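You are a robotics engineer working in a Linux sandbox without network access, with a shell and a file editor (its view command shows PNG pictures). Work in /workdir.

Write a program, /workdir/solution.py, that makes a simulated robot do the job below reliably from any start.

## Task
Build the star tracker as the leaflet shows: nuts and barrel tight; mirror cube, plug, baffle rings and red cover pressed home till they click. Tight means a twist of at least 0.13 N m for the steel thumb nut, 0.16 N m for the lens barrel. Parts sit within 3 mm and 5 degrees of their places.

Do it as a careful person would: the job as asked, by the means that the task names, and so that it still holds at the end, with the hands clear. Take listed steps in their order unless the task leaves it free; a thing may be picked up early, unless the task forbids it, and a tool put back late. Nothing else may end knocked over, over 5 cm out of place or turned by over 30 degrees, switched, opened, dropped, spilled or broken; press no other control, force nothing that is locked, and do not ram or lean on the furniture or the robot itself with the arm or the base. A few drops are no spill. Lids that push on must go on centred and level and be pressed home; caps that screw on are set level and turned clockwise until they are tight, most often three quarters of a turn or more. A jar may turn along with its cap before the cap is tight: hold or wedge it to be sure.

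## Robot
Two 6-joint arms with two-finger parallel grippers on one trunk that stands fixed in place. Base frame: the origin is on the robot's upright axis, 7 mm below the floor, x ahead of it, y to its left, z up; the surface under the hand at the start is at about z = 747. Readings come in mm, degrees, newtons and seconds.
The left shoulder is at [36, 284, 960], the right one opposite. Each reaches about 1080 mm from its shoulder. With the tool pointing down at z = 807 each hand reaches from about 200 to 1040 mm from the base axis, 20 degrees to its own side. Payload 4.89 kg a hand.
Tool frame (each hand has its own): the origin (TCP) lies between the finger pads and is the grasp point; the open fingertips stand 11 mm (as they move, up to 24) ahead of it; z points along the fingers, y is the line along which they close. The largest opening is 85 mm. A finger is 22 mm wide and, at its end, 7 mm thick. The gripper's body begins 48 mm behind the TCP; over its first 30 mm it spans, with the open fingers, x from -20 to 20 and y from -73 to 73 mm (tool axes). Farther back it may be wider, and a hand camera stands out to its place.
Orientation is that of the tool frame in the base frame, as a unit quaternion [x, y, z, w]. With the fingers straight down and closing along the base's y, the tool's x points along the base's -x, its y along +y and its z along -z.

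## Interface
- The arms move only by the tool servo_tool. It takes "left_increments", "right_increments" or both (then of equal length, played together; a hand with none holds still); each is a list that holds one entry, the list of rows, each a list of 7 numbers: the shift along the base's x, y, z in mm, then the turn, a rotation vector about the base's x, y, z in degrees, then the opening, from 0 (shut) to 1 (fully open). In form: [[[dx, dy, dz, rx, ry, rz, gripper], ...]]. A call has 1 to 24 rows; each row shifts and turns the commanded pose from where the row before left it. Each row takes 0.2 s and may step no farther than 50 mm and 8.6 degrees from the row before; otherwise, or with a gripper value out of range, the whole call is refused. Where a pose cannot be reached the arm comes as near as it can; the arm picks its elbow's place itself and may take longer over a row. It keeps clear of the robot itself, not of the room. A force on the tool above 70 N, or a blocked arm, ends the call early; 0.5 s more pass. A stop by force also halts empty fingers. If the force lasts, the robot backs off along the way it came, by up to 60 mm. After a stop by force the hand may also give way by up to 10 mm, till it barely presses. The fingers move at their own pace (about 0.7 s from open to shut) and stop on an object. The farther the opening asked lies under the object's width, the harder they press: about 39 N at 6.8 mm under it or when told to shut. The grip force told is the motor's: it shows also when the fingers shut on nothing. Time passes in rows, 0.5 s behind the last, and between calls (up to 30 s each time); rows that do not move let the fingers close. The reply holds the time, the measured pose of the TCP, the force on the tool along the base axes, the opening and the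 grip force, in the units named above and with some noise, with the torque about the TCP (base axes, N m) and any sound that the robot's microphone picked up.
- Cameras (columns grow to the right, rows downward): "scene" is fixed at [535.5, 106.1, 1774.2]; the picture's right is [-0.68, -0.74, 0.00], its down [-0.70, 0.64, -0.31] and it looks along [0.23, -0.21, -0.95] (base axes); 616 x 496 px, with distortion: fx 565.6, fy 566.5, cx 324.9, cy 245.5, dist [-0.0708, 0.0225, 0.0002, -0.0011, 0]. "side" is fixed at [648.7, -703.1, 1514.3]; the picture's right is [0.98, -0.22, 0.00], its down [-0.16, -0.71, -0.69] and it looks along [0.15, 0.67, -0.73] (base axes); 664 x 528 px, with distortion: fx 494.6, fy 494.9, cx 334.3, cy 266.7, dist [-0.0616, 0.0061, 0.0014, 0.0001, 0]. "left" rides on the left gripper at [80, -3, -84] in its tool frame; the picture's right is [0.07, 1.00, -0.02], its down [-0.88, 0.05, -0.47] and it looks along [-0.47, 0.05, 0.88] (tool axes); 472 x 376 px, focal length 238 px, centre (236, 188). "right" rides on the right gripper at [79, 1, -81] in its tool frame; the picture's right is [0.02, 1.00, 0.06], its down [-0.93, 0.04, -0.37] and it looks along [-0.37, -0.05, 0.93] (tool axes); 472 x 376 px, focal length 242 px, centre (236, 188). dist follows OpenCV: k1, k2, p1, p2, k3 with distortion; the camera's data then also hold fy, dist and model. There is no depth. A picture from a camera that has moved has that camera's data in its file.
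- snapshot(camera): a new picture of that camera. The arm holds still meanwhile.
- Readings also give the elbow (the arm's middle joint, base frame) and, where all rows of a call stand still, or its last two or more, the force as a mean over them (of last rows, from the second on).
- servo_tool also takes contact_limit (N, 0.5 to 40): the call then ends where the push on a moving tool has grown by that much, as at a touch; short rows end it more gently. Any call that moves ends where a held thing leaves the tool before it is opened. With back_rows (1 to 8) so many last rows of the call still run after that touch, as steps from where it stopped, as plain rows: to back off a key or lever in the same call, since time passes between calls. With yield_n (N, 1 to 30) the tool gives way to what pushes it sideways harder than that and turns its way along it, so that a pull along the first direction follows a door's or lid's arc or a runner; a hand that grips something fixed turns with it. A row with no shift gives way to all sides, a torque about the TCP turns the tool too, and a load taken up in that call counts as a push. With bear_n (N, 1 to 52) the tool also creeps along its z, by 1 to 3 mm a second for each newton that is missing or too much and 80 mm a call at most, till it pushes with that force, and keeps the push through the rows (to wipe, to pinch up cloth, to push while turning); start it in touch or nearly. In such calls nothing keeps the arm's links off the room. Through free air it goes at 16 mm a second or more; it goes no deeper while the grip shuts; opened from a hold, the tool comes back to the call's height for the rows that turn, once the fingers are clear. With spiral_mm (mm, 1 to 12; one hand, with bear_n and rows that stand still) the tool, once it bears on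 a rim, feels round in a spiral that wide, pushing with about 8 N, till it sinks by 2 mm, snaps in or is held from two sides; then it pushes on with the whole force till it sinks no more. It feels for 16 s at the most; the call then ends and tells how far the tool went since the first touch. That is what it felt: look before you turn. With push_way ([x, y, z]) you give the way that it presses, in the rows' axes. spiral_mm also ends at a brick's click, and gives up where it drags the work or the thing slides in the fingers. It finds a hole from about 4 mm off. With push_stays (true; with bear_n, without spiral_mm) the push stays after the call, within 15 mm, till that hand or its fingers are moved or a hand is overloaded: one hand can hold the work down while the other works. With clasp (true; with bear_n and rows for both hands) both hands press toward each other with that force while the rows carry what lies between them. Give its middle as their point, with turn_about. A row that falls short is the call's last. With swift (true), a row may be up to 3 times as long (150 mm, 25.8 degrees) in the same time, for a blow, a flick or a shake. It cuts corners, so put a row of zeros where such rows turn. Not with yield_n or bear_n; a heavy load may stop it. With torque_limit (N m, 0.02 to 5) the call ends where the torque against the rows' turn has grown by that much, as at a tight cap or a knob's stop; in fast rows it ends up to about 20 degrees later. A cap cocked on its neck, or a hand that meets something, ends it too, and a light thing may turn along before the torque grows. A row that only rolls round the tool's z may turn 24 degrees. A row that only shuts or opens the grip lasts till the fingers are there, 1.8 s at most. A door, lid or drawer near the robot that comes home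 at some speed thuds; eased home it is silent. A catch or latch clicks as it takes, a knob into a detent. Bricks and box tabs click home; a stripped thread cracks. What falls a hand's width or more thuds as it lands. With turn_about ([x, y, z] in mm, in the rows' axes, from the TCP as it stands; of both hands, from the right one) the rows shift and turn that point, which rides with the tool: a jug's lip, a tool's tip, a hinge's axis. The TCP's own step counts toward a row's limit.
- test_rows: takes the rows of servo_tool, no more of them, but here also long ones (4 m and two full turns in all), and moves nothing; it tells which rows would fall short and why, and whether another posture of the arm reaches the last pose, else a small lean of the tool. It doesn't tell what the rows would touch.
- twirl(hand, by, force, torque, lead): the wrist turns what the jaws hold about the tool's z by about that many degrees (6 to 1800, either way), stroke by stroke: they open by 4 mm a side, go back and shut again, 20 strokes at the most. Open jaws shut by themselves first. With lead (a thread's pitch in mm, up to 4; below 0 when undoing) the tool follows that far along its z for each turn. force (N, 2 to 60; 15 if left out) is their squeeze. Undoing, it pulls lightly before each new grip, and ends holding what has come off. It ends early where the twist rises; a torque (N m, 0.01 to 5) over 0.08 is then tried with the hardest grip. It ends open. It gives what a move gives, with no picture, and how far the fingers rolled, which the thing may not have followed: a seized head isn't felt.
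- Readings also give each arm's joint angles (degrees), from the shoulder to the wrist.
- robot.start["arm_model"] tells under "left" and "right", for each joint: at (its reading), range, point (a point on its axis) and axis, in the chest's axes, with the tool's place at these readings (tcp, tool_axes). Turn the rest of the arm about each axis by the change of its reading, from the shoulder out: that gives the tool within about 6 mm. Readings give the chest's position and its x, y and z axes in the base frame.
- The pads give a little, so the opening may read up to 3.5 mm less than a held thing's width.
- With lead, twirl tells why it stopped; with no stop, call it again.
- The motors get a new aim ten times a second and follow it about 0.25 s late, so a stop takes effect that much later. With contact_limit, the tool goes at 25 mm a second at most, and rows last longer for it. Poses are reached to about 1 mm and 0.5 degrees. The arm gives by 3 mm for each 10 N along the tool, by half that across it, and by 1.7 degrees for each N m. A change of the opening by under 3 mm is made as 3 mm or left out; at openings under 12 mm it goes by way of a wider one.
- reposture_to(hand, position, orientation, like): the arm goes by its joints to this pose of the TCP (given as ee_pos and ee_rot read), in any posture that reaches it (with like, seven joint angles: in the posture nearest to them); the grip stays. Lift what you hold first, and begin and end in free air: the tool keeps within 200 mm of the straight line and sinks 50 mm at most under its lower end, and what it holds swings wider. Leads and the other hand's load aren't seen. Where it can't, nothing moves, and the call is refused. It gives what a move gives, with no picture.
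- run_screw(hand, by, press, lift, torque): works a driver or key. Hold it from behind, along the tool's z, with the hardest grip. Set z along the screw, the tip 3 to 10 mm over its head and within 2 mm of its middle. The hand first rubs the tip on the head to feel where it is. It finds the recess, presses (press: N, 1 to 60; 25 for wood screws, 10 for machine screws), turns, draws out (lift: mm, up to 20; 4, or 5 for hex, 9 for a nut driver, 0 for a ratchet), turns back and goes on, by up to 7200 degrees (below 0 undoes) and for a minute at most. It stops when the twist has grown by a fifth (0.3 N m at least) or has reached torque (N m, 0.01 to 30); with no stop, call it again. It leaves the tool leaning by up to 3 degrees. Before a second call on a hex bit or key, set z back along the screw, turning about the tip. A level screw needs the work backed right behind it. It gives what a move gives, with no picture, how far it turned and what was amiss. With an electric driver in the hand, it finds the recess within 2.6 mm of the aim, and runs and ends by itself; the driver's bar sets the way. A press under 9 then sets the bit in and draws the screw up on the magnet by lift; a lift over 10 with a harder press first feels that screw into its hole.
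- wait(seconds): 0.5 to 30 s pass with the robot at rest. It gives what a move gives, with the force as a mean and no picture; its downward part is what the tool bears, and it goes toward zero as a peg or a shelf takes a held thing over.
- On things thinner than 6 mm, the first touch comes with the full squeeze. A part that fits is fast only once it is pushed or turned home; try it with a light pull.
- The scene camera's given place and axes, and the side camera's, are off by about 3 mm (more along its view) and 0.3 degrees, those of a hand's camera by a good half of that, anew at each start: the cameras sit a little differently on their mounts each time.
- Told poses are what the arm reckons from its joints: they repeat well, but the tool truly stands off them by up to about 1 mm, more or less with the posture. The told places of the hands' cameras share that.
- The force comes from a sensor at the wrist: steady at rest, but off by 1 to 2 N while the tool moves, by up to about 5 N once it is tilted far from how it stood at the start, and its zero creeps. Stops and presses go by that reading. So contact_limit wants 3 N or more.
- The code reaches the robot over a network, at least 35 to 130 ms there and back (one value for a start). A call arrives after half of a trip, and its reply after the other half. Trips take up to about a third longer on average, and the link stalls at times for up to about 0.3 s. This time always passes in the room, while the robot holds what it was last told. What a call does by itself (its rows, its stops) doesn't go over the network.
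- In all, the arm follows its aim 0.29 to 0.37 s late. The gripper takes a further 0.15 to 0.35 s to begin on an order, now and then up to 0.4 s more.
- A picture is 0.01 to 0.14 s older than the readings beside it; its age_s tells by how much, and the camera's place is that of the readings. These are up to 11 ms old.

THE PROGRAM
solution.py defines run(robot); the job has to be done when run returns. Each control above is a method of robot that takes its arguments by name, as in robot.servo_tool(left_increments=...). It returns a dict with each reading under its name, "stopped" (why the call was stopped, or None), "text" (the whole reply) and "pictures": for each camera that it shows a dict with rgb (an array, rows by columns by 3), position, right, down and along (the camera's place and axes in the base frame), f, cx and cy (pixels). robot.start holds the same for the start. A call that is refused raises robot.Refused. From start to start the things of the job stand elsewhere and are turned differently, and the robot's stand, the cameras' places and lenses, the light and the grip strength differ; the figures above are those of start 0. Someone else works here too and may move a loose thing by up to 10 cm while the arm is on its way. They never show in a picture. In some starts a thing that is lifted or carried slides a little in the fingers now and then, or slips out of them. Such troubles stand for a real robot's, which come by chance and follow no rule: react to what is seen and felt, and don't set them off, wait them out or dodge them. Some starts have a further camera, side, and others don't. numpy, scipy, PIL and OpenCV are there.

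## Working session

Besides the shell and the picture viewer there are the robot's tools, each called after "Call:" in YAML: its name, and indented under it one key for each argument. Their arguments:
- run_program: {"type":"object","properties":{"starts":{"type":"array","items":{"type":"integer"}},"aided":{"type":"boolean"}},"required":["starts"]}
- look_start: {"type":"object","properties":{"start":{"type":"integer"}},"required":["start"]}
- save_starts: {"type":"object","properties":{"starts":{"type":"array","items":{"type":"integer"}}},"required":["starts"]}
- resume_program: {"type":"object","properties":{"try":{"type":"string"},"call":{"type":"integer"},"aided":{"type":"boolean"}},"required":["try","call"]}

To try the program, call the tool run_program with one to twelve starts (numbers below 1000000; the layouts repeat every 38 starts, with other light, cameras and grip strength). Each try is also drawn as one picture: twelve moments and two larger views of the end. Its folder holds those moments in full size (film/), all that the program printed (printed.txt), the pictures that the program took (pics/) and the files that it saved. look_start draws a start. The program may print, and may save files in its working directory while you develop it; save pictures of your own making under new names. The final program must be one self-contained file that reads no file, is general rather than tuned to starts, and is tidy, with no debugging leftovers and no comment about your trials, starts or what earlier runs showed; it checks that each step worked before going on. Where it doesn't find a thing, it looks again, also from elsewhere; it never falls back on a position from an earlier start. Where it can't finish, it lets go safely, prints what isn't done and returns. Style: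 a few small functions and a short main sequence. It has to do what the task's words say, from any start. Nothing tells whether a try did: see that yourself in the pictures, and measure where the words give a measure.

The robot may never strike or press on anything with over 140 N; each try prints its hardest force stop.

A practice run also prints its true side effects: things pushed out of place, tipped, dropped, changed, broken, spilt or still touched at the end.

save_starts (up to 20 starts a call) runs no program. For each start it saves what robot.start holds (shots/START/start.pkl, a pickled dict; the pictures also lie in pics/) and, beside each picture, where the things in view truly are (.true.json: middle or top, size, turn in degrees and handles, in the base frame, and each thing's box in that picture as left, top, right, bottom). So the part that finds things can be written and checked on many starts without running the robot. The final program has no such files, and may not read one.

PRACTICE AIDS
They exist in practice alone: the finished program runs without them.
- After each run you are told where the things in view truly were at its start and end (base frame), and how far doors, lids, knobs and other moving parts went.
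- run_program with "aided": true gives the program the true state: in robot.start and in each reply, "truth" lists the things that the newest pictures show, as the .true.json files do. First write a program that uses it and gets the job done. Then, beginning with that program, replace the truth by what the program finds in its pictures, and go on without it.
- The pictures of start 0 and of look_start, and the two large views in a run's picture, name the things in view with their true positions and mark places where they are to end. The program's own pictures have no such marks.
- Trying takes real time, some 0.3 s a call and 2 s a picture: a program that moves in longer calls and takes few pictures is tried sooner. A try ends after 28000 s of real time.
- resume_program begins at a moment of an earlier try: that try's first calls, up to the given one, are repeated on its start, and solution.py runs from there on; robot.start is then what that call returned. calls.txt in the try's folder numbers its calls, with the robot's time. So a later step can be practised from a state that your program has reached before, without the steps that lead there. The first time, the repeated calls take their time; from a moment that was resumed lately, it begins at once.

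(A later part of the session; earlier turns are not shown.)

```bash
cd /workdir && cat src/c_vision.py src/d_bench.py
```

```text
# ---------------------------------------------------------------- seeing

class View:
    """A picture, its camera, and the bodies that stand in its way."""

    def __init__(self, picture, trim=None, screens=()):
        self.picture, self.screens = picture, list(screens)
        self.trim = np.zeros(6) if trim is None else trim
        self.told_axes = np.array([picture[k] for k in ("right", "down", "along")], float)
        self.image = cv2.GaussianBlur(np.asarray(picture["rgb"], np.float32), (0, 0), 0.6)

    axes = property(lambda self: Rot.from_rotvec(-self.trim[3:]).as_matrix() @ self.told_axes)
    eye = property(lambda self: self.picture["position"] + self.trim[:3] @ self.told_axes)

    def project(self, points):
        cam = self.picture
        q = (points - self.eye) @ self.axes.T
        x, y = (q[..., i] / np.maximum(q[..., 2], 1.0) for i in (0, 1))
        if cam.get("dist") is not None:
            k1, k2, p1, p2, k3 = cam["dist"]
            r = np.minimum(x * x + y * y, 1.5)
            gain = 1 + r * (k1 + r * (k2 + r * k3))
            x, y = (x * gain + 2 * p1 * x * y + p2 * (r + 2 * x * x),
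                    y * gain + 2 * p2 * x * y + p1 * (r + 2 * y * y))
        return np.stack([cam["f"] * x + cam["cx"], cam.get("fy", cam["f"]) * y + cam["cy"]], axis=-1) - 0.5

    def sample(self, pixels, image=None):
        pixels = pixels.astype(np.float32)
        return cv2.remap(self.image if image is None else image, pixels[..., 0], pixels[..., 1],
                         cv2.INTER_CUBIC, borderMode=cv2.BORDER_REPLICATE)

    def frames(self, pixels, margin=4):
        return np.all((pixels > margin) & (pixels < np.array(self.image.shape[1::-1]) - margin), axis=-1)

    def sees(self, points):
        seen = self.frames(self.project(points))
        for body in self.screens:
            seen &= ~body.hides(points, self.eye)
        return seen


def match_edges(body, view, span, gap=1.5):
    """For the body's visible edge points: place, pixels moved per mm, miss in pixels, contrast."""
    points, ways = body.shape.edges(body.local(view.eye), gap)
    points, ways = body.at(points), body.rot.apply(ways)
    seen = view.sees(points)
    points, ways = points[seen], ways[seen]
    if not len(points):
        return points, points, np.zeros(0), np.zeros(0)
    pixels = view.project(points)
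    slope = np.stack([view.project(points + 0.1 * e) - pixels for e in np.eye(3)], axis=-1) / 0.1
    along = np.einsum("nij,nj->ni", slope, ways)
    along /= np.linalg.norm(along, axis=1, keepdims=True) + 1e-9
    normal = along[:, ::-1] * [1, -1]
    steps = np.arange(-span - 1.0, span + 1.01, 0.5)
    line = pixels[:, None] + steps[:, None] * normal[:, None]
    colours = np.mean([view.sample(line + k * along[:, None]) for k in (-1.2, 0, 1.2)], axis=0)
    contrast = np.linalg.norm(colours[:, 2:] - colours[:, :-2], axis=-1)
    before, here, after = contrast[:, :-2], contrast[:, 1:-1], contrast[:, 2:]
    merit = np.where((here >= before) & (here >= after), here, 0) * np.exp(-(steps[2:-2] / span) ** 2)
    best = np.arange(len(points)), merit.argmax(axis=1)
    shift = 0.25 * (after - before)[best] / np.maximum((2 * here - before - after)[best], 1e-6)
    miss = steps[2:-2][best[1]] + np.clip(shift, -0.25, 0.25)
    return points, np.einsum("ni,nij->nj", normal, slope), miss, np.where(merit[best] > 0, here[best], 0)


def edge_weight(miss, contrast, span):
    return contrast ** 2 / (contrast ** 2 + 12.0 ** 2) / (1 + (miss / (0.25 * span)) ** 2)


def fit(body, views, shift=(3, 3, 0), tilt=(0, 0, 5), axes=np.eye(3), scale=0.0, trim=(0,) * 6,
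        spans=(4, 3, 2, 2, 1.5, 1.5)):
    """Moves the body onto its edges in the views; gives the share of its edges that are there.

    shift (mm) and tilt (degrees) along the rows of `axes`, scale, and the camera's trim
    (in the same axes as the trim itself) say how uncertain each value is.
    """
    doubt = np.r_[shift, np.radians(tilt), scale, trim]
    total = np.zeros(13)
    for span in spans:
        rows, misses, contrasts = [], [], []
        for view in views:
            points, pull, miss, contrast = match_edges(body, view, span)
            arm = points - body.pos
            rows.append(np.c_[pull @ axes.T, np.cross(arm, pull) @ axes.T, (arm * pull).sum(axis=1) / body.scale,
                              -pull @ view.axes.T, -np.cross(points - view.eye, pull) @ view.axes.T])
            misses.append(miss)
            contrasts.append(contrast)
        rows, miss, contrast = np.vstack(rows) * doubt, np.concatenate(misses), np.concatenate(contrasts)
        if len(miss) < 8:
            return 0.0
        weighted = rows.T * edge_weight(miss, contrast, span)
        step = np.linalg.solve(weighted @ rows + np.eye(13), weighted @ miss - total)
        total += step
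        step *= doubt
        body.pos = body.pos + step[:3] @ axes
        body.rot = Rot.from_rotvec(step[3:6] @ axes) * body.rot
        body.scale += step[6]
        views[0].trim += step[7:]
    return float(np.mean((np.abs(miss) < 0.8) & (contrast > 6)))


def best_offer(offers):
    return max(offers, key=lambda offer: offer[0], default=(0.0, None))


def best_fit(body, view, offsets=AROUND, **options):
    """Fits from several first guesses, as edges that run side by side can mislead: (support, body)."""
    guesses = [Body(body.shape, body.at(offset), body.rot, body.scale) for offset in offsets]
    return best_offer((fit(guess, [view], **options), guess) for guess in guesses)


HUES = {"red": (0, 25, 0.45), "gold": (44, 22, 0.25), "green": (138, 40, 0.25), "blue": (221, 20, 0.55),
        "purple": (268, 24, 0.35)}


def ramp(value, low, high):
    return np.clip((value - low) / (high - low), 0, 1)


def likeness(image, colour):
    """For each pixel, how well it passes for the colour (0 to 1)."""
    hue, saturation, value = cv2.split(cv2.cvtColor(np.clip(image, 1, 255) / 255, cv2.COLOR_RGB2HSV))
    saturation *= value / (value + 0.03)
    if colour in HUES:
        middle, spread, vivid = HUES[colour]
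        return np.exp(-(wrap(hue - middle) / spread) ** 4) * ramp(saturation, 0.6 * vivid, 1.2 * vivid)
    shade = {"steel": ramp(value, 0.2, 0.6), "black": ramp(value, 0.6, 0.15)}.get(colour, 1.0)
    return ramp(saturation, 0.5, 0.25) * shade


def edge_field(image):
    """Edge directions, as cosine and sine of the doubled angle; they fade where contrast is low."""
    dx, dy = (cv2.Sobel(image, cv2.CV_32F, *order, scale=1 / 8) for order in ((0, 1), (1, 0)))
    xx, yy, xy = (dx * dx).sum(axis=2), (dy * dy).sum(axis=2), (dx * dy).sum(axis=2)
    return (yy - xx) / (xx + yy + 30), -2 * xy / (xx + yy + 30)


def level_grid(centre, half, cell, z):
    steps = np.arange(-int(half / cell), int(half / cell) + 1) * cell
    return np.stack(np.meshgrid(centre[0] + steps, centre[1] + steps, [z], indexing="ij"), axis=-1)[:, :, 0]


def correlate(field, kernel):
    return cv2.filter2D(field.astype(np.float32), -1, kernel.astype(np.float32), borderType=cv2.BORDER_CONSTANT)


def peaks(field, apart, count):
    found = np.argwhere((field == ndimage.maximum_filter(field, int(apart))) & (field > 0.03))
    return [tuple(p) for p in found[np.argsort(-field[tuple(found.T)])[:count]]]


def face_kernels(face, covers, pose, cell):
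    """Templates of a top face seen from above: two for its outline, one for its colour."""
    grid = level_grid((0, 0), pose.scale * face.radius + 6, cell, 0)
    points, ways = face.rim(cell / 2)
    spots = tuple((np.round(pose.at(points)[:, :2] / cell).astype(int) + len(grid) // 2).T)
    x, y, _ = pose.rot.apply(ways).T
    kernels = np.zeros((3, *grid.shape[:2]))
    np.add.at(kernels[0], spots, (x * x - y * y) / len(x))
    np.add.at(kernels[1], spots, 2 * x * y / len(x))
    local = pose.local(grid.reshape(-1, 3)).reshape(grid.shape)
    gap = face.gap_to(local)
    inside = np.all([gap < 0] + [other.gap_to(local) > 0 for other in covers], axis=0)
    around = (gap > 2) & (gap < 6)
    kernels[2] = inside / max(1, inside.sum()) - (face.colour != "mirror") * 0.6 * around / around.sum()
    return kernels


def score_maps(shape, view, grid, scale, cell, blend=False):
    """Yields each yaw with the shape's score all over the grid; blended, one score for all yaws."""
    faces, layers = shape.faces, []
    for face in faces:
        pixels = view.project(grid + scale * face.high * UP)
        image = view.sample(pixels)
        layers.append(np.array([*edge_field(image), likeness(image, face.colour)]) * view.frames(pixels, 1))
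    yaws = np.arange(0, shape.period or 1, max(4.0, np.degrees(1.5 * cell / shape.radius)))
    templates = [[face_kernels(face, faces[i + 1:], Body(shape, np.zeros(3), turn(yaw), scale), cell)
                  for i, face in enumerate(faces)] for yaw in yaws[::1 + blend]]
    if blend:
        templates = [[np.mean(kernels, axis=0) for kernels in zip(*templates)]]
    for yaw, template in zip(yaws, templates):
        terms = []
        for face, layer, kernels in zip(faces, layers, template):
            terms.append(correlate(layer[0], kernels[0]) + correlate(layer[1], kernels[1]) + 0.2 * blend)
            if face.colour != "any":
                terms.append(correlate(layer[2], kernels[2]))
        yield yaw, np.prod(np.clip(terms, 0.02, 1), axis=0) ** (1 / len(terms))


def search(shape, view, centres, slack, floor, scale, cell, count=1):
    """The likeliest places, within `slack` of the centres, of a shape standing on `floor`: (score, body)."""
    half = shape.radius + slack + 6
    grid = np.vstack([level_grid(centre, half, cell, floor) for centre in centres])
    best, best_yaw = 0, 0
    for yaw, score in score_maps(shape, view, grid, scale, cell):
        best, best_yaw = np.maximum(best, score), np.where(score > best, yaw, best_yaw)
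    best = best * np.tile(np.abs(level_grid((0, 0), half, cell, 0)).max(axis=-1) <= slack, (len(centres), 1))
    return [(float(best[p]), Body(shape, grid[p], turn(best_yaw[p]), scale)) for p in peaks(best, 24 / cell, count)]


def large_patches(mask, share):
    """The patches of a mask that have at least this share of the largest one's area."""
    labels, _ = ndimage.label(mask)
    areas = np.bincount(labels.ravel())
    areas[0] = 0
    return (areas >= max(1, share * areas.max()))[labels]


def hull_of(mask):
    filled = np.zeros(mask.shape, np.uint8)
    if mask.any():
        cv2.fillConvexPoly(filled, cv2.convexHull(np.argwhere(mask)[:, ::-1]), 1)
    return filled > 0


class TableMap:
    """The table from above, as a fixed camera shows it."""
    CELL = 1.8

    def __init__(self, view, height):
        self.view, self.grid = view, level_grid((840, 0), 900, self.CELL, height)[260:-260]
        pixels = view.project(self.grid)
        image = np.clip(view.sample(pixels), 0, 255) * view.frames(pixels, 1)[..., None]
        red, green, blue = cv2.split(np.log(cv2.GaussianBlur(image, (0, 0), 1.0) + 1))
        tint = np.dstack([red - green, 1.6 * (blue - green)])
        mat = np.median(tint[(red < green - 0.2) & (blue < green + 0.15)], axis=0)
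        alike = (np.linalg.norm(tint - mat, axis=-1) < 0.45 * np.linalg.norm(mat)) & (tint[..., 1] < mat[1] + 0.3)
        self.bare = large_patches(ndimage.binary_opening(alike, iterations=2), 0.05)
        self.top = hull_of(self.bare)
        pale = self.top & ~self.bare & (np.abs(blue - red) < 0.5) & (red > np.median(green[self.bare]) - 0.2)
        self.leaflet = hull_of(large_patches(ndimage.binary_opening(ndimage.binary_closing(pale, iterations=3),
                                                                    iterations=8), 1.0))
        self.to_edge, self.to_leaflet = self.distance_to(~self.top), self.distance_to(self.leaflet)

    def distance_to(self, mask):
        return cv2.distanceTransform((~mask).astype(np.uint8), cv2.DIST_L2, 5) * self.CELL

    def read(self, field, points):
        index = np.round((np.asarray(points)[..., :2] - self.grid[0, 0, :2]) / self.CELL).astype(int)
        return field[tuple(np.moveaxis(np.clip(index, 0, np.array(field.shape) - 1), -1, 0))]

    def trays(self, housing):
        beside = housing.gaps(self.grid.reshape(-1, 3))[0].min(axis=0).reshape(self.bare.shape)
        covered = self.top & ~self.bare & ~self.leaflet & (beside > 10)
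        labels, count = ndimage.label(ndimage.binary_opening(ndimage.binary_fill_holes(covered), iterations=10))
        boxes = [cv2.minAreaRect(self.grid[labels == i + 1][:, :2].astype(np.float32)) for i in range(count)]
        return [Body(tray_shape(np.array(sides) - 1), [*middle, housing.pos[2]], turn(yaw))
                for middle, sides, yaw in boxes if min(sides) > 140]

    def find(self, shape, floor, scale, count=6):
        """The likeliest places of a shape on the table: (score, body)."""
        grid = self.grid * [1, 1, 0] + floor * UP
        _, rough = next(score_maps(shape, self.view, grid, scale, self.CELL, blend=True))
        spots = peaks(rough * (self.distance_to(self.top) < 15) * ~self.leaflet, 24 / self.CELL, count if shape.radius > 40 else 3 * count)
        return search(shape, self.view, [grid[p] for p in spots], 6 + shape.radius / 6, floor, scale,
                      1.2 + shape.radius / 80, count) if spots else []


# ---------------------------------------------------------------- the hands and the bench

class Hand(Arm):
    """An arm with its camera and what it holds."""

    def __init__(self, robot, name):
        super().__init__(robot, name)
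        self.rest = np.array([450, np.sign(self.shoulder[1]) * 550, 1000.0])
        self.trim = np.zeros(6)
        self.part = self.load = self.squeezed = None

    held = property(lambda self: self.load.carried(self.pos, self.rot))
    resting = property(lambda self: np.linalg.norm(self.pos - self.rest) < 30)

    def view(self):
        picture = self.robot.snapshot(camera=self.name)["pictures"][self.name]
        return View(picture, self.trim, [Body(gripper_shape(self.width), self.pos, self.rot)])

    def points(self):
        """The undersides of the gripper and its load, in the tool's frame."""
        if self.part is None:
            return np.vstack([gripper_points(self.width), gripper_points(self.opening)])
        outline = np.vstack([solid.plan.rim(10)[0] for solid in self.load.shape.solids])
        return np.vstack([gripper_points(self.width), self.load.at(outline)])

    def pose_for(self, pos, rot):
        """The tool's pose that gives the load this pose."""
        rot = rot * self.load.rot.inv()
        return pos - rot.apply(self.load.pos), rot

    def has_load(self):
        return self.part is not None and abs(self.width - self.squeezed) < 3


def level_distance(a, b):
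    return np.linalg.norm((a - b)[..., :2], axis=-1)


def overlap(a, b):
    """Whether two bodies claim the same room."""
    return max(-one.gaps(other.at(other.shape.solids[0].plan.rim(4)[0] * share))[0].min()
               for one, other in ((a, b), (b, a)) for share in (0.3, 1)) > 5


class Bench:
    """What is known of the table and of the things on it."""

    def __init__(self, robot):
        self.robot, self.hands = robot, [Hand(robot, "left"), Hand(robot, "right")]
        self.table, self.scale, self.scene_trim = ROUGH_TABLE, ROUGH_SCALE, np.zeros(6)
        self.map, self.trays, self.bodies = None, [], {}
        self.decoys, self.snags = [], []
        self.seated = self.fitter = None

    housing = property(lambda self: self.bodies[HOUSING.name])

    def floor(self, pos):
        inside = any(Solid.gap_to(tray.shape.solids[0], tray.local(pos)) < 0 for tray in self.trays)
        return self.table + TRAY_FLOOR * inside

    def obstacles(self, near, but=None):
        return self.trays + [body for name, body in self.bodies.items()
                             if name != but and level_distance(body.pos, near) < body.shape.radius + 170]

    def clearance(self, points, but=None):
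        """The least distance from the points to anything on the table."""
        lean = 0.5 * np.maximum(0, points[:, 2] - self.table)
        gaps = [np.maximum(beside, 3 * above).min()
                for beside, above in (body.gaps(points) for body in self.obstacles(points[0], but))]
        return min(gaps + [(self.map.read(self.map.to_leaflet, points) + lean).min() - 5])

    def headroom(self, points):
        """How far the points may sink before they are level with something near them."""
        heights = [above[beside < 16] for beside, above in (body.gaps(points) for body in self.obstacles(points[0]))]
        return np.concatenate(heights + [points[:, 2] - self.table - TRAY_FLOOR]).min()

    def travel(self, hand, pos, rot):
        """Moves a hand to a pose over whatever stands on the way; a load is carried low."""
        way = [(hand.pos, hand.rot)] + hand.poses_between((hand.pos, hand.rot), (pos, rot), 30)
        points, margin = hand.points(), 25 if hand.part is None else 12
        need = ndimage.maximum_filter1d([p[2] + margin - self.headroom(p + r.apply(points)) for p, r in way], 3)
        need = np.minimum(np.maximum.accumulate(need), np.maximum.accumulate(need[::-1])[::-1])
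        need = np.maximum(need, min(hand.pos[2], pos[2]))
        cruise = self.table + CRUISE * (hand.part is None and len(way) > 3)
        slope = 20.0 * np.arange(len(way))
        wish = np.maximum(cruise, np.maximum(hand.pos[2] - slope, pos[2] - slope[::-1]))
        way = [(next((high for high in (np.r_[p[:2], z] for z in np.arange(most, least, -10)) if hand.reaches(high, r, 4)),
                     np.r_[p[:2], least]), r) for (p, r), least, most in zip(way, need, wish)]
        hand.follow(way[:1] + way + way[-1:] + [(pos, rot)])

    def park(self, but=None):
        for hand in self.hands:
            if hand is not but and not hand.resting:
                self.travel(hand, hand.rest, tool(0))

    def photograph(self, camera="scene"):
        self.park()
        picture = self.robot.snapshot(camera=camera)["pictures"][camera]
        return TableMap(View(picture, self.scene_trim if camera == "scene" else None), self.table + 8)

    def likely_places(self, table_map, parts):
        """As many free places as there are parts that look most like one of them; trays come first."""
        offers, places = [], []
        for part in parts:
            floor = self.table + TRAY_FLOOR * (part is not HOUSING)
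            for score, body in table_map.find(part.shape, floor, self.scale, 12):
                if not any(name == part.name and level_distance(pos, body.pos) < 10 for name, pos in self.decoys):
                    offers.append((score if self.floor(body.pos) == floor else 0.7 * score, body))
        for score, body in sorted(offers, key=lambda offer: -offer[0]):
            if score > 0.15 and not any(overlap(body, other) for other in [*self.bodies.values(), *places]):
                places.append(body)
        return [np.r_[body.pos[:2], self.floor(body.pos)] for body in places[:len(parts)]]

    def survey(self, table_map, parts):
        """Finds the parts on a map of the table."""
        for family in FAMILIES:
            wanted = [part for part in family if part in parts and part.name not in self.bodies]
            offers = [[best_offer(search(part.shape, table_map.view, [pos], 5, pos[2], self.scale, 1.0))
                       for part in wanted] for pos in self.likely_places(table_map, wanted)]
            scores = np.reshape([score for row in offers for score, _ in row], (len(offers), len(wanted)))
            for i, j in zip(*linear_sum_assignment(scores, maximize=True)):
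                if scores[i, j]:
                    self.bodies[wanted[j].name] = offers[i][j][1]

    def spot(self, shape, view, near, slack):
        """Looks for a shape in a close view: (score, body)."""
        offers = search(shape, view, [near], slack, near[2], self.scale, 0.6 + shape.radius / 100, 2)
        fits = [(score, *best_fit(body, view)) for score, body in offers]
        return best_offer((np.sqrt(score * support), body) for score, support, body in fits)

    def inspect(self, view, part):
        """Measures a part and what lies round it from close by."""
        near = self.bodies[part.name].pos
        for tray in self.trays:
            if level_distance(tray.pos, near) < 250:
                fit(tray, [view], (4, 4, 0), (0, 0, 1), spans=(10, 7, 4, 3))
        for name, body in list(self.bodies.items()):
            if name not in (part.name, HOUSING.name) and level_distance(body.pos, near) < body.shape.radius + 55:
                score, found = self.spot(body.shape, view, body.pos, 10)
                if score > SURE:
                    self.bodies[name] = found
        family = [other for family in FAMILIES if part in family for other in family
                  if other is part or other.name in self.bodies and other.shape is not part.shape]
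        (score, found), best = max(((self.spot(other.shape, view, near, 15), other) for other in family),
                                   key=lambda offer: offer[0][0])
        if score < SURE:
            del self.bodies[part.name]
            self.decoys.append((part.name, near))
            raise Trouble(f"the {part.name} is not where it seemed to be")
        other = self.bodies[best.name]
        self.bodies[part.name] = Body(part.shape, other.pos, other.rot, self.scale)
        self.bodies[best.name] = found
        if best is not part:
            raise Trouble(f"the {best.name} was taken for the {part.name}")

    def find(self, part):
        """Looks for a part whose place is not known: from above, then with the hands' cameras."""
        if part.name not in self.bodies:
            self.survey(self.photograph(), [part])
        if part.name not in self.bodies:
            self.decoys.clear()
            raise Trouble(f"the {part.name} cannot be seen")
```

```bash
cd /workdir && cat why.sh harness.py dev.py calls.py crop.py tops.py ed.py mk.sh; ls runs | tail -20; ls runs/016_start4 | head -50
```

```text
#!/bin/bash
# why.sh run lines pattern
grep -v "spot  \(small\|large\|.* lens cell\)" /workdir/runs/$1/out.txt | grep -B${2:-3} "${3:-^Trying\|^While}" | sed 's/np.float64//; s/array//; s/  */ /g; s/; the commanded pose.*one//' | cut -c1-130 | grep -v '^--'

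# ---- practice harness
import pickle, os, time, sys, io, traceback
np.set_printoptions(precision=1,suppress=True,linewidth=170)
class Recorder:
    def __init__(s,robot,n=0,log=True):
        s.r,s.n,s.start,s.Refused,s.clock=robot,n,robot.start,robot.Refused,0
        s.f=open('log.pkl' if log else os.devnull,'wb'); pickle.dump((n,'start',{},robot.start),s.f)
    def __getattr__(s,k):
        def call(**a):
            r=getattr(s.r,k)(**a); s.n+=1; s.clock=r.get('clock',s.clock)
            pickle.dump((s.n,k,a,r),s.f); s.f.flush()
            if r.get('heard'): say('HEARD',r['heard'])
            return r
        return call
REC=None
def say(*a): print(f'[{REC.n} {REC.clock:.0f}s]' if REC else '',*a)
def short(x):
    if isinstance(x,Part): return x.name
    if isinstance(x,Grasp): return f'{x.hand.name} c{x.cost:.1f} {x.pos} {x.hand.lean_and_yaw(x.pos,x.rot)[[0,1,3]]} o{x.opening-x.width:.0f} {x.ready}'
    if isinstance(x,Body): return f'{x.pos}/{x.yaw:.1f}'
    if isinstance(x,Shape): return next((p.name for p in STEPS if p.shape is x),'H')
    if isinstance(x,Hand): return f'{x.name[0]}{x.pos}w{x.width}'
    if isinstance(x,float): return f'{x:.2f}'
    if isinstance(x,tuple): return ' '.join(map(short,x))
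    return str(x) if isinstance(x,(str,int,bool,np.ndarray)) else ''
def trace(owner,name,when=lambda *a,**k:True,extra=lambda *a,**k:''):
    f=owner[name] if isinstance(owner,dict) else getattr(owner,name)
    def g(*a,**k):
        r=f(*a,**k)
        if when(*a,**k): say(name,short(a),k or '','->',short(r),extra(*a,**k))
        return r
    owner.__setitem__(name,g) if isinstance(owner,dict) else setattr(owner,name,g)
_fit=fit
def fit(body,views,*a,**k):
    p,r=body.pos.copy(),body.rot; s=_fit(body,views,*a,**k); who=sys._getframe(1).f_code.co_name
    if who in FITLOG: say('fit',who,short(body),'d',body.pos-p,(body.rot*r.inv()).as_rotvec(degrees=True),f'sup {s:.2f}',(views[0].trim[:3],body.scale) if who in('calibrate',) else '')
    return s
FITLOG=('calibrate','take_housing','check_load')
_best_fit=best_fit
def best_fit(body,*a,**k):
    s,B=_best_fit(body,*a,**k); who=sys._getframe(1).f_code.co_name
    if FITLOG and who in('check_load','check_housing','map_parts'): say('best',who,short(B),'d',B.pos-body.pos,(B.rot*body.rot.inv()).as_rotvec(degrees=True),f'sup {s:.2f}')
    return s,B
def traces():
    G=globals()
    for n in ('plan_grasp','seize','press_home','work_place','set_down','feel_height','line_up'): trace(G,n)
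    trace(Bench,'spot',lambda s,sh,v,n,slack:slack>10); trace(Arm,'press',extra=lambda s,*a,**k:f'{s.force} {s.reply[s.name+"_ft_torque"]}'); trace(Arm,'roll',lambda s,a,r,**k:k and (s.reply['stopped'] or r<10),lambda s,*a,**k:(s.reply[s.name+'_ft_torque'][2],s.reply[s.name+'_joint angles'][-1]))
    trace(Bench,'survey',extra=lambda s,m,parts:{p.name:short(s.bodies.get(p.name)) for p in parts})
class Saver(pickle.Pickler):
    def persistent_id(s,o):
        if isinstance(o,Recorder): return ('robot',0)
        if isinstance(o,type) and globals().get(o.__name__) is o: return ('class',o.__name__)
        for i,p in enumerate([HOUSING]+STEPS):
            if o is p: return ('part',i)
            if o is p.shape: return ('shape',i)
class Loader(pickle.Unpickler):
    def persistent_load(s,k):
        return REC if k[0]=='robot' else globals()[k[1]] if k[0]=='class' else ([HOUSING]+STEPS)[k[1]] if k[0]=='part' else ([HOUSING]+STEPS)[k[1]].shape
_run,_attempt=run,attempt
def attempt(bench,step,*a):
    global RESUME
    key=a[0].name if a else step.__name__
    if RESUME:
        n,at,b=Loader(open(RESUME,'rb')).load()
        if at!=key: return True
        bench.__dict__.update(b.__dict__); REC.n=n; RESUME=None
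    say('=====',key,time.strftime('%H:%M:%S'),f'cpu {time.process_time():.0f}')
    if LIVE: Saver(open(f'state{REC.n}.pkl','wb')).dump((REC.n,key,bench))
    if key==UNTIL: raise SystemExit
    return _attempt(bench,step,*a)
def run(robot):
    global REC
    REC=Recorder(robot,log=LIVE); traces(); out=sys.stdout
    if LIVE: sys.stdout=open('out.txt','w',buffering=1)
    try: _run(REC)
    except SystemExit: pass
    except Exception: print(traceback.format_exc(limit=-2))
    finally:
        sys.stdout=out
        if LIVE: print(''.join(l[:150] for l in open('out.txt') if not l.startswith('['))[-900:])
LIVE=True; UNTIL=None; RESUME=None
"""common dev prelude: exec(open('dev.py').read())"""
import sys,json,glob
exec(''.join(open(f).read() for f in sorted(glob.glob('/workdir/src/*.py')))+open('/workdir/harness.py').read())
from cam import load,montage
from logs import read
FITLOG=()
def state(run,n):
    """bench at the last checkpoint before call n, hands at call n, and the view of call n"""
    global REC
    d=sorted(glob.glob(f'/workdir/runs/{run}*'),key=len)[0]; L=read(run)
    k=max(m for m in (int(f.split('state')[-1][:-4]) for f in glob.glob(d+'/state*.pkl')) if m<=n)
    b=Loader(open(f'{d}/state{k}.pkl','rb')).load()[2]; v=h=None
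    for m,kind,a,r in L:
        if m>n: break
        for g in b.hands:
            if g.name+'_increments' in a: g.reply=r
        if kind=='snapshot':
            h=next((g for g in b.hands if g.name==a['camera']),None); p=r['pictures'][a['camera']]
            v=View(p,h.trim,[Body(gripper_shape(h.width),h.pos,h.rot)]) if h else View(p,b.scene_trim)
    return b,h,v
def overlay(v,bodies,half=40,k=6,centre=None):
    c=np.round(v.project(bodies[0].pos if centre is None else centre)).astype(int); M=np.array([[k,0,k*(half-c[0])],[0,k,k*(half-c[1])]],float)
    im=cv2.warpAffine(np.array(v.picture['rgb'],np.uint8),M,(2*half*k,2*half*k),flags=cv2.INTER_CUBIC)
    for B in bodies:
        P=B.at(B.shape.edges(B.local(v.eye),1.5)[0]); P=P[v.sees(P)]
        for q in v.project(P): cv2.circle(im,tuple((M@[*q,1]).astype(int)),1,(255,0,255),-1)
    return im
if os.path.exists('/workdir/v/b.png'): os.remove('/workdir/v/b.png')
"""calls.py run first last"""
import sys,numpy as np
from logs import read
np.set_printoptions(precision=1,suppress=True,linewidth=170)
L=read(sys.argv[1]); last={}
for n,k,a,r in L:
    h='right' if 'right_increments' in a and 'left_increments' not in a or a.get('hand')=='right' else 'left'
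    if h+'_ee_pos' in r:
        p=np.array(r[h+'_ee_pos'])
        if int(sys.argv[2])<=n<=int(sys.argv[3]):
            rows=np.array(a.get(h+'_increments',[[[0]*7]])[0])
            print(n,r['clock'],h[0],k[:5],len(rows),'cmd',rows[:,:6].sum(0),'err',p-last.get(h,p)-rows[:,:3].sum(0),'at',p,'F',r[h+'_ft_force'],'Tz',r[h+'_ft_torque'][2],'w',r[h+'_grip_width'],*[f'{x[:4]}={y}' for x,y in a.items() if 'incre' not in x and x!='push_way'],(r['stopped'] or '')[:60],r.get('heard',''))
        for g in('left','right'): last[g]=np.array(r[g+'_ee_pos'])
    elif int(sys.argv[2])<=n<=int(sys.argv[3]): print(n,k,r.get('heard',''))
"""crop.py run x,y,w,h zoom cols call..."""
import sys,os
from cam import *
from logs import pics
if os.path.exists('v/b.png'): os.remove('v/b.png')
run=sys.argv[1]; x,y,w,h=map(int,sys.argv[2].split(',')); k=float(sys.argv[3]); cols=int(sys.argv[4])
P=pics(run); ims=[]
for n in sys.argv[5:]:
    n=min(P,key=lambda m:abs(m-int(n))); im=np.ascontiguousarray(np.array(P[n]['rgb'],np.uint8)[y:y+h,x:x+w]); cv2.putText(im,str(n),(2,12),0,.4,(255,255,0)); ims.append(im)
montage(ims,cols,'v/b.png',k)
"""presses of 25 N or more"""
import sys,glob,numpy as np
from logs import read
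np.set_printoptions(precision=1,suppress=True)
for d in sorted(glob.glob(f'runs/{sys.argv[1]}*')):
    L=[x for x in read(d[5:]) if x[1]!='snapshot']; steps=[(int(l.split()[0][1:]),l.split('===== ')[1][:9]) for l in open(d+'/out.txt') if '=====' in l]
    for (m,_,_,q),(n,k,a,r) in zip(L,L[1:]):
        h='left' if 'left_increments' in a else 'right'
        if a.get('bear_n',0)>=float(sys.argv[2]): print(d[9:],n,[s for c,s in steps if c<n][-1],a['bear_n'],np.array(r[h+'_ee_pos'])-q[h+'_ee_pos'],'w',q[h+'_grip_width'],r[h+'_grip_width'],'g',r[h+'_gripper_force'],r[h+'_ft_force'],f"{r['clock']-q['clock']:.1f}s",r.get('heard',''),(r['stopped'] or '')[28:70])
"""tiny edit helpers: sub(file letter, old, new), put(file letter, first marker, end marker, text)"""
import glob
def _p(k): return glob.glob(f'/workdir/src/{k}_*.py')[0] if len(k)==1 else '/workdir/'+k
def sub(k,a,b):
    s=open(_p(k)).read(); assert s.count(a)==1,(s.count(a),a); open(_p(k),'w').write(s.replace(a,b))
def put(k,a,b,t):
    s=open(_p(k)).read(); i=s.index(a); j=s.index(b,i+1) if b else len(s); open(_p(k),'w').write(s[:i]+t+s[j:])
#!/bin/bash
# usage: mk.sh [final | "python lines such as RESUME='/workdir/runs/x/state9.pkl'; UNTIL='plug'"]
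cd /workdir
cat src/*.py > solution.py
if [ "$1" != final ]; then cat harness.py >> solution.py; echo "$1" >> solution.py; fi
python3 -m py_compile solution.py
013_start8
014_start14
014_start18
014_start2
014_start24
014_start31
014_start8
015_start24
016_start10
016_start11
016_start12
016_start13
016_start15
016_start18
016_start3
016_start31
016_start4
016_start6
016_start7
016_start9
calls.txt
film
film.png
log.pkl
out.txt
pics
printed.txt
solution.py
state0.pkl
state137.pkl
state227.pkl
state41.pkl
state63.pkl
state83.pkl
```

```bash
cd /workdir && for s in 4 7 15 18 31; do echo "== $s"; head -c 1500 runs/016_start$s/out.txt; done
```

```text
== 4
[0 0s] ===== set_up 10:25:47 cpu 0
[3 8s] survey     ->  {'housing': '[749.8  71.4 742. ]/156.0'}
[3 8s] plan_grasp  housing  -> left c2.2 [749.8  71.4 782.4] [  0.   0. -24.] o12 True 
[5 21s] spot  H  [749.8  71.4 718. ] 35  -> 0.49 [772.2  68.6 718. ]/156.6 
[5 21s] spot  H  [749.8  71.4 726. ] 35  -> 0.64 [766.7  72.  726. ]/156.3 
[5 21s] spot  H  [749.8  71.4 734. ] 35  -> 0.43 [759.9  76.6 734. ]/155.7 
[5 21s] spot  H  [749.8  71.4 742. ] 35  -> 0.32 [753.8  80.7 742. ]/155.9 
[5 21s] spot  H  [749.8  71.4 750. ] 35  -> 0.22 [729.5  93.5 750. ]/162.9 
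[5 21s] spot  H  [749.8  71.4 758. ] 35  -> 0.19 [730.9  91.6 758. ]/163.6 
[5 21s] spot  H  [749.8  71.4 766. ] 35  -> 0.22 [727.7  95.5 766. ]/160.2 
[5 21s] fit take_housing [767.2  72.  724.2]/156.2 d [ 0.5 -0.  -1.8] [ 0.   0.  -0.2] sup 0.85 
[5 21s] plan_grasp  housing  -> left c0.1 [767.2  72.  764.6] [  0.    0.  -23.8] o12 True 
[10 43s] seize  housing [767.2  72.  724.2]/156.2 left c0.1 [767.2  72.  764.6] [  0.    0.  -23.8] o20 True {'tolerance': 7} -> l[767.8  72.8 764.5]w52.1 
[10 43s] best map_parts [755.4  70.3 730.4]/156.0 d [0.  0.3 0. ] [0. 0. 0.] sup 0.94
[10 43s] survey     ->  {'detector board': '[816.6 236.4 734.7]/92.0', 'lens mount': '[815.6 376.2 734.7]/56.0', 'far thumb nut': '[649.2 264.6 734.7]/0.0', 'near thumb nut': '[652.8 203.7 734.7]/0.0', 'plug': '[669.1 389.4 734.7]/-140.0', 'mirror cube': '[681.6 325.8 734.7]/13.2', 'purple lens cell': '[731.6 216.  734.7]/0.0', 'green lens cell': '[== 7
[0 0s] ===== set_up 10:24:59 cpu 0
[3 7s] survey     ->  {'housing': '[688.6 162.2 742. ]/4.0'}
[3 7s] plan_grasp  housing  -> left c2.1 [688.6 162.2 782.4] [0. 0. 4.] o12 True 
[5 20s] spot  H  [688.6 162.2 718. ] 35  -> 0.42 [690.2 157.6 718. ]/5.2 
[5 20s] spot  H  [688.6 162.2 726. ] 35  -> 0.41 [694.6 160.4 726. ]/4.5 
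[5 20s] spot  H  [688.6 162.2 734. ] 35  -> 0.50 [690.4 162.6 734. ]/5.2 
[5 20s] spot  H  [688.6 162.2 742. ] 35  -> 0.73 [690.3 162.5 742. ]/5.3 
[5 20s] spot  H  [688.6 162.2 750. ] 35  -> 0.53 [688.3 160.1 750. ]/5.4 
[5 20s] spot  H  [688.6 162.2 758. ] 35  -> 0.34 [687.4 161.  758. ]/8.3 
[5 20s] spot  H  [688.6 162.2 766. ] 35  -> 0.31 [687.6 155.8 766. ]/5.5 
[5 20s] fit take_housing [690.4 162.7 740. ]/5.5 d [ 0.1  0.2 -2. ] [0.  0.  0.2] sup 0.91 
[5 20s] plan_grasp  housing  -> left c0.1 [690.4 162.7 780.4] [0.  0.  5.5] o12 True 
[10 43s] seize  housing [690.4 162.7 740. ]/5.5 left c0.1 [690.4 162.7 780.4] [0.  0.  5.5] o20 True {'tolerance': 7} -> l[691.  162.9 780.4]w53.6 
[10 43s] best map_parts [689.5 162.6 740.5]/5.1 d [ 0.8 -0.1  0. ] [0.  0.  1.1] sup 0.94
[10 43s] survey     ->  {'detector board': '[821.  305.2 744.8]/112.0', 'lens mount': '[870.6 432.  744.8]/68.0', 'far thumb nut': '[693.4 417.6 744.8]/0.0', 'near thumb nut': '[690.9 320.4 744.8]/0.0', 'plug': '[737.  501.2 744.8]/-28.0', 'mirror cube': '[748.6 441.  744.8]/6.6', 'purple lens cell': '[775.2 391.4 744.8]/0.0', 'green lens cell': '[743.2 332.6 744.8]/0.0', 'blue lens ce== 15
[0 0s] ===== set_up 10:25:22 cpu 0
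[3 8s] survey     ->  {'housing': '[731.9 -20.6 742. ]/156.0'}
[3 8s] plan_grasp  housing  -> left c2.1 [731.9 -20.6 782.4] [  0.   0. -24.] o12 True 
[6 23s] spot  H  [731.9 -20.6 718. ] 35  -> 0.39 [727.7 -28.  718. ]/156.6 
[6 23s] spot  H  [731.9 -20.6 726. ] 35  -> 0.39 [721.1 -24.1 726. ]/157.7 
[6 23s] spot  H  [731.9 -20.6 734. ] 35  -> 0.30 [720.7 -21.5 734. ]/159.0 
[6 23s] spot  H  [731.9 -20.6 742. ] 35  -> 0.46 [725.7 -31.6 742. ]/156.5 
[6 23s] spot  H  [731.9 -20.6 750. ] 35  -> 0.58 [720.1 -26.9 750. ]/156.4 
[6 23s] spot  H  [731.9 -20.6 758. ] 35  -> 0.41 [714.1 -21.4 758. ]/155.4 
[6 23s] spot  H  [731.9 -20.6 766. ] 35  -> 0.34 [705.5 -22.3 766. ]/156.3 
[6 23s] fit take_housing [721.3 -27.5 748.2]/156.1 d [ 1.2 -0.5 -1.8] [ 0.   0.  -0.2] sup 0.79 
[6 23s] plan_grasp  housing  -> left c0.0 [721.3 -27.5 788.5] [  0.    0.  -23.9] o12 True 
[11 45s] seize  housing [721.3 -27.5 748.2]/156.1 left c0.0 [721.3 -27.5 788.5] [  0.    0.  -23.9] o20 True {'tolerance': 7} -> l[721.  -27.3 789.2]w55.7 
[11 45s] best map_parts [729.7 -20.2 741.9]/156.3 d [ 0.2 -0.1  0. ] [0.  0.  0.3] sup 0.85
[11 45s] survey     ->  {'detector board': '[986.8 187.2 746.2]/144.0', 'lens mount': '[1007.4  290.7  746.2]/56.0', 'far thumb nut': '[836.4 216.  746.2]/0.0', 'near thumb nut': '[814.8 155.6 746.2]/0.0', 'plug': '[857.4 348.3 746.2]/52.0', 'mirror cube': '[861.6 288.  746.2]/59.5', 'purple lens cell': '[898.4 151.2 746.2]/0.0', 'green lens c== 18
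[0 0s] ===== set_up 10:25:46 cpu 0
[3 7s] survey     ->  {'housing': '[ 936.8 -278.4  742. ]/48.0'}
[3 7s] plan_grasp  housing  -> right c2.6 [ 936.8 -278.4  782.4] [ 0.  0. 48.] o12 True 
[5 21s] spot  H  [ 936.8 -278.4  718. ] 35  -> 0.49 [ 938.3 -277.8  718. ]/47.2 
[5 21s] spot  H  [ 936.8 -278.4  726. ] 35  -> 0.60 [ 936.5 -275.6  726. ]/47.4 
[5 21s] spot  H  [ 936.8 -278.4  734. ] 35  -> 0.60 [ 937.1 -276.1  734. ]/47.0 
[5 21s] spot  H  [ 936.8 -278.4  742. ] 35  -> 0.48 [ 938.1 -278.6  742. ]/47.0 
[5 21s] spot  H  [ 936.8 -278.4  750. ] 35  -> 0.33 [ 937.8 -283.1  750. ]/45.8 
[5 21s] spot  H  [ 936.8 -278.4  758. ] 35  -> 0.31 [ 940.2 -279.4  758. ]/44.3 
[5 21s] spot  H  [ 936.8 -278.4  766. ] 35  -> 0.22 [ 940.5 -280.7  766. ]/42.9 
[5 21s] fit take_housing [ 936.7 -276.1  730.5]/47.1 d [ 0.2 -0.5  4.5] [ 0.   0.  -0.3] sup 0.84 
[5 21s] plan_grasp  housing  -> right c0.3 [ 936.7 -276.1  770.9] [ 0.   0.  47.1] o12 True 
[10 43s] seize  housing [ 936.7 -276.1  730.5]/47.1 right c0.3 [ 936.7 -276.1  770.9] [ 0.   0.  47.1] o20 True {'tolerance': 7} -> r[ 936.6 -276.5  771.6]w53.1 
[10 43s] best map_parts [ 940.  -281.4  732.8]/46.8 d [ 1.  -0.2  0. ] [ 0.   0.  -1.2] sup 0.92
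[10 43s] survey     ->  {'detector board': '[1024.8   -1.8  737.1]/132.0', 'lens mount': '[976.6 120.5 737.1]/104.0', 'far thumb nut': '[865.5  19.8 737.1]/0.0', 'near thumb nut': '[851.1 -64.8 737.1]/0.0', 'plug': '[818.7 134.4 737.1]/120.0', 'mirror cube': '[814.8  75.2 737.1]/19.8', 'purpl== 31
[0 0s] ===== set_up 10:25:22 cpu 0
[3 7s] survey     ->  {'housing': '[ 670.4 -242.2  742. ]/-36.0'}
[3 7s] plan_grasp  housing  -> left c2.4 [ 670.4 -242.2  782.4] [  0.   0. -36.] o12 True 
[6 24s] spot  H  [ 670.4 -242.2  718. ] 35  -> 0.35 [ 675.8 -243.3  718. ]/-39.5 
[6 24s] spot  H  [ 670.4 -242.2  726. ] 35  -> 0.35 [ 675.8 -241.4  726. ]/-38.5 
[6 24s] spot  H  [ 670.4 -242.2  734. ] 35  -> 0.54 [ 678.5 -237.4  734. ]/-36.6 
[6 24s] spot  H  [ 670.4 -242.2  742. ] 35  -> 0.82 [ 677.3 -239.2  742. ]/-36.6 
[6 24s] spot  H  [ 670.4 -242.2  750. ] 35  -> 0.49 [ 675.9 -241.2  750. ]/-36.6 
[6 24s] spot  H  [ 670.4 -242.2  758. ] 35  -> 0.38 [ 671.3 -240.9  758. ]/-36.6 
[6 24s] spot  H  [ 670.4 -242.2  766. ] 35  -> 0.32 [ 680.  -236.3  766. ]/-36.6 
[6 24s] fit take_housing [ 677.3 -239.2  742. ]/-36.6 d [ 0.  0. -0.] [0. 0. 0.] sup 0.82 
[6 24s] plan_grasp  housing  -> left c0.4 [ 677.3 -239.2  782.3] [  0.    0.  -36.6] o12 True 
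[11 46s] seize  housing [ 677.3 -239.2  742. ]/-36.6 left c0.4 [ 677.3 -239.2  782.3] [  0.    0.  -36.6] o20 True {'tolerance': 7} -> l[ 676.1 -239.8  782.2]w55.4 
[11 46s] best map_parts [ 671.4 -243.1  736.5]/-36.5 d [-0.4  0.4  0. ] [ 0.   0.  -0.5] sup 0.93
[11 46s] survey     ->  {'detector board': '[937.2 -54.  740.8]/112.0', 'lens mount': '[935.4  91.  740.8]/88.0', 'far thumb nut': '[772.6  -7.2 740.8]/0.0', 'near thumb nut': '[793.2  41.4 740.8]/0.0', 'plug': '[754.2 108.2 740.8]/8.0', 'mirror cube': '[762.2 -69.8 740.8]/39.6', 'pur
```

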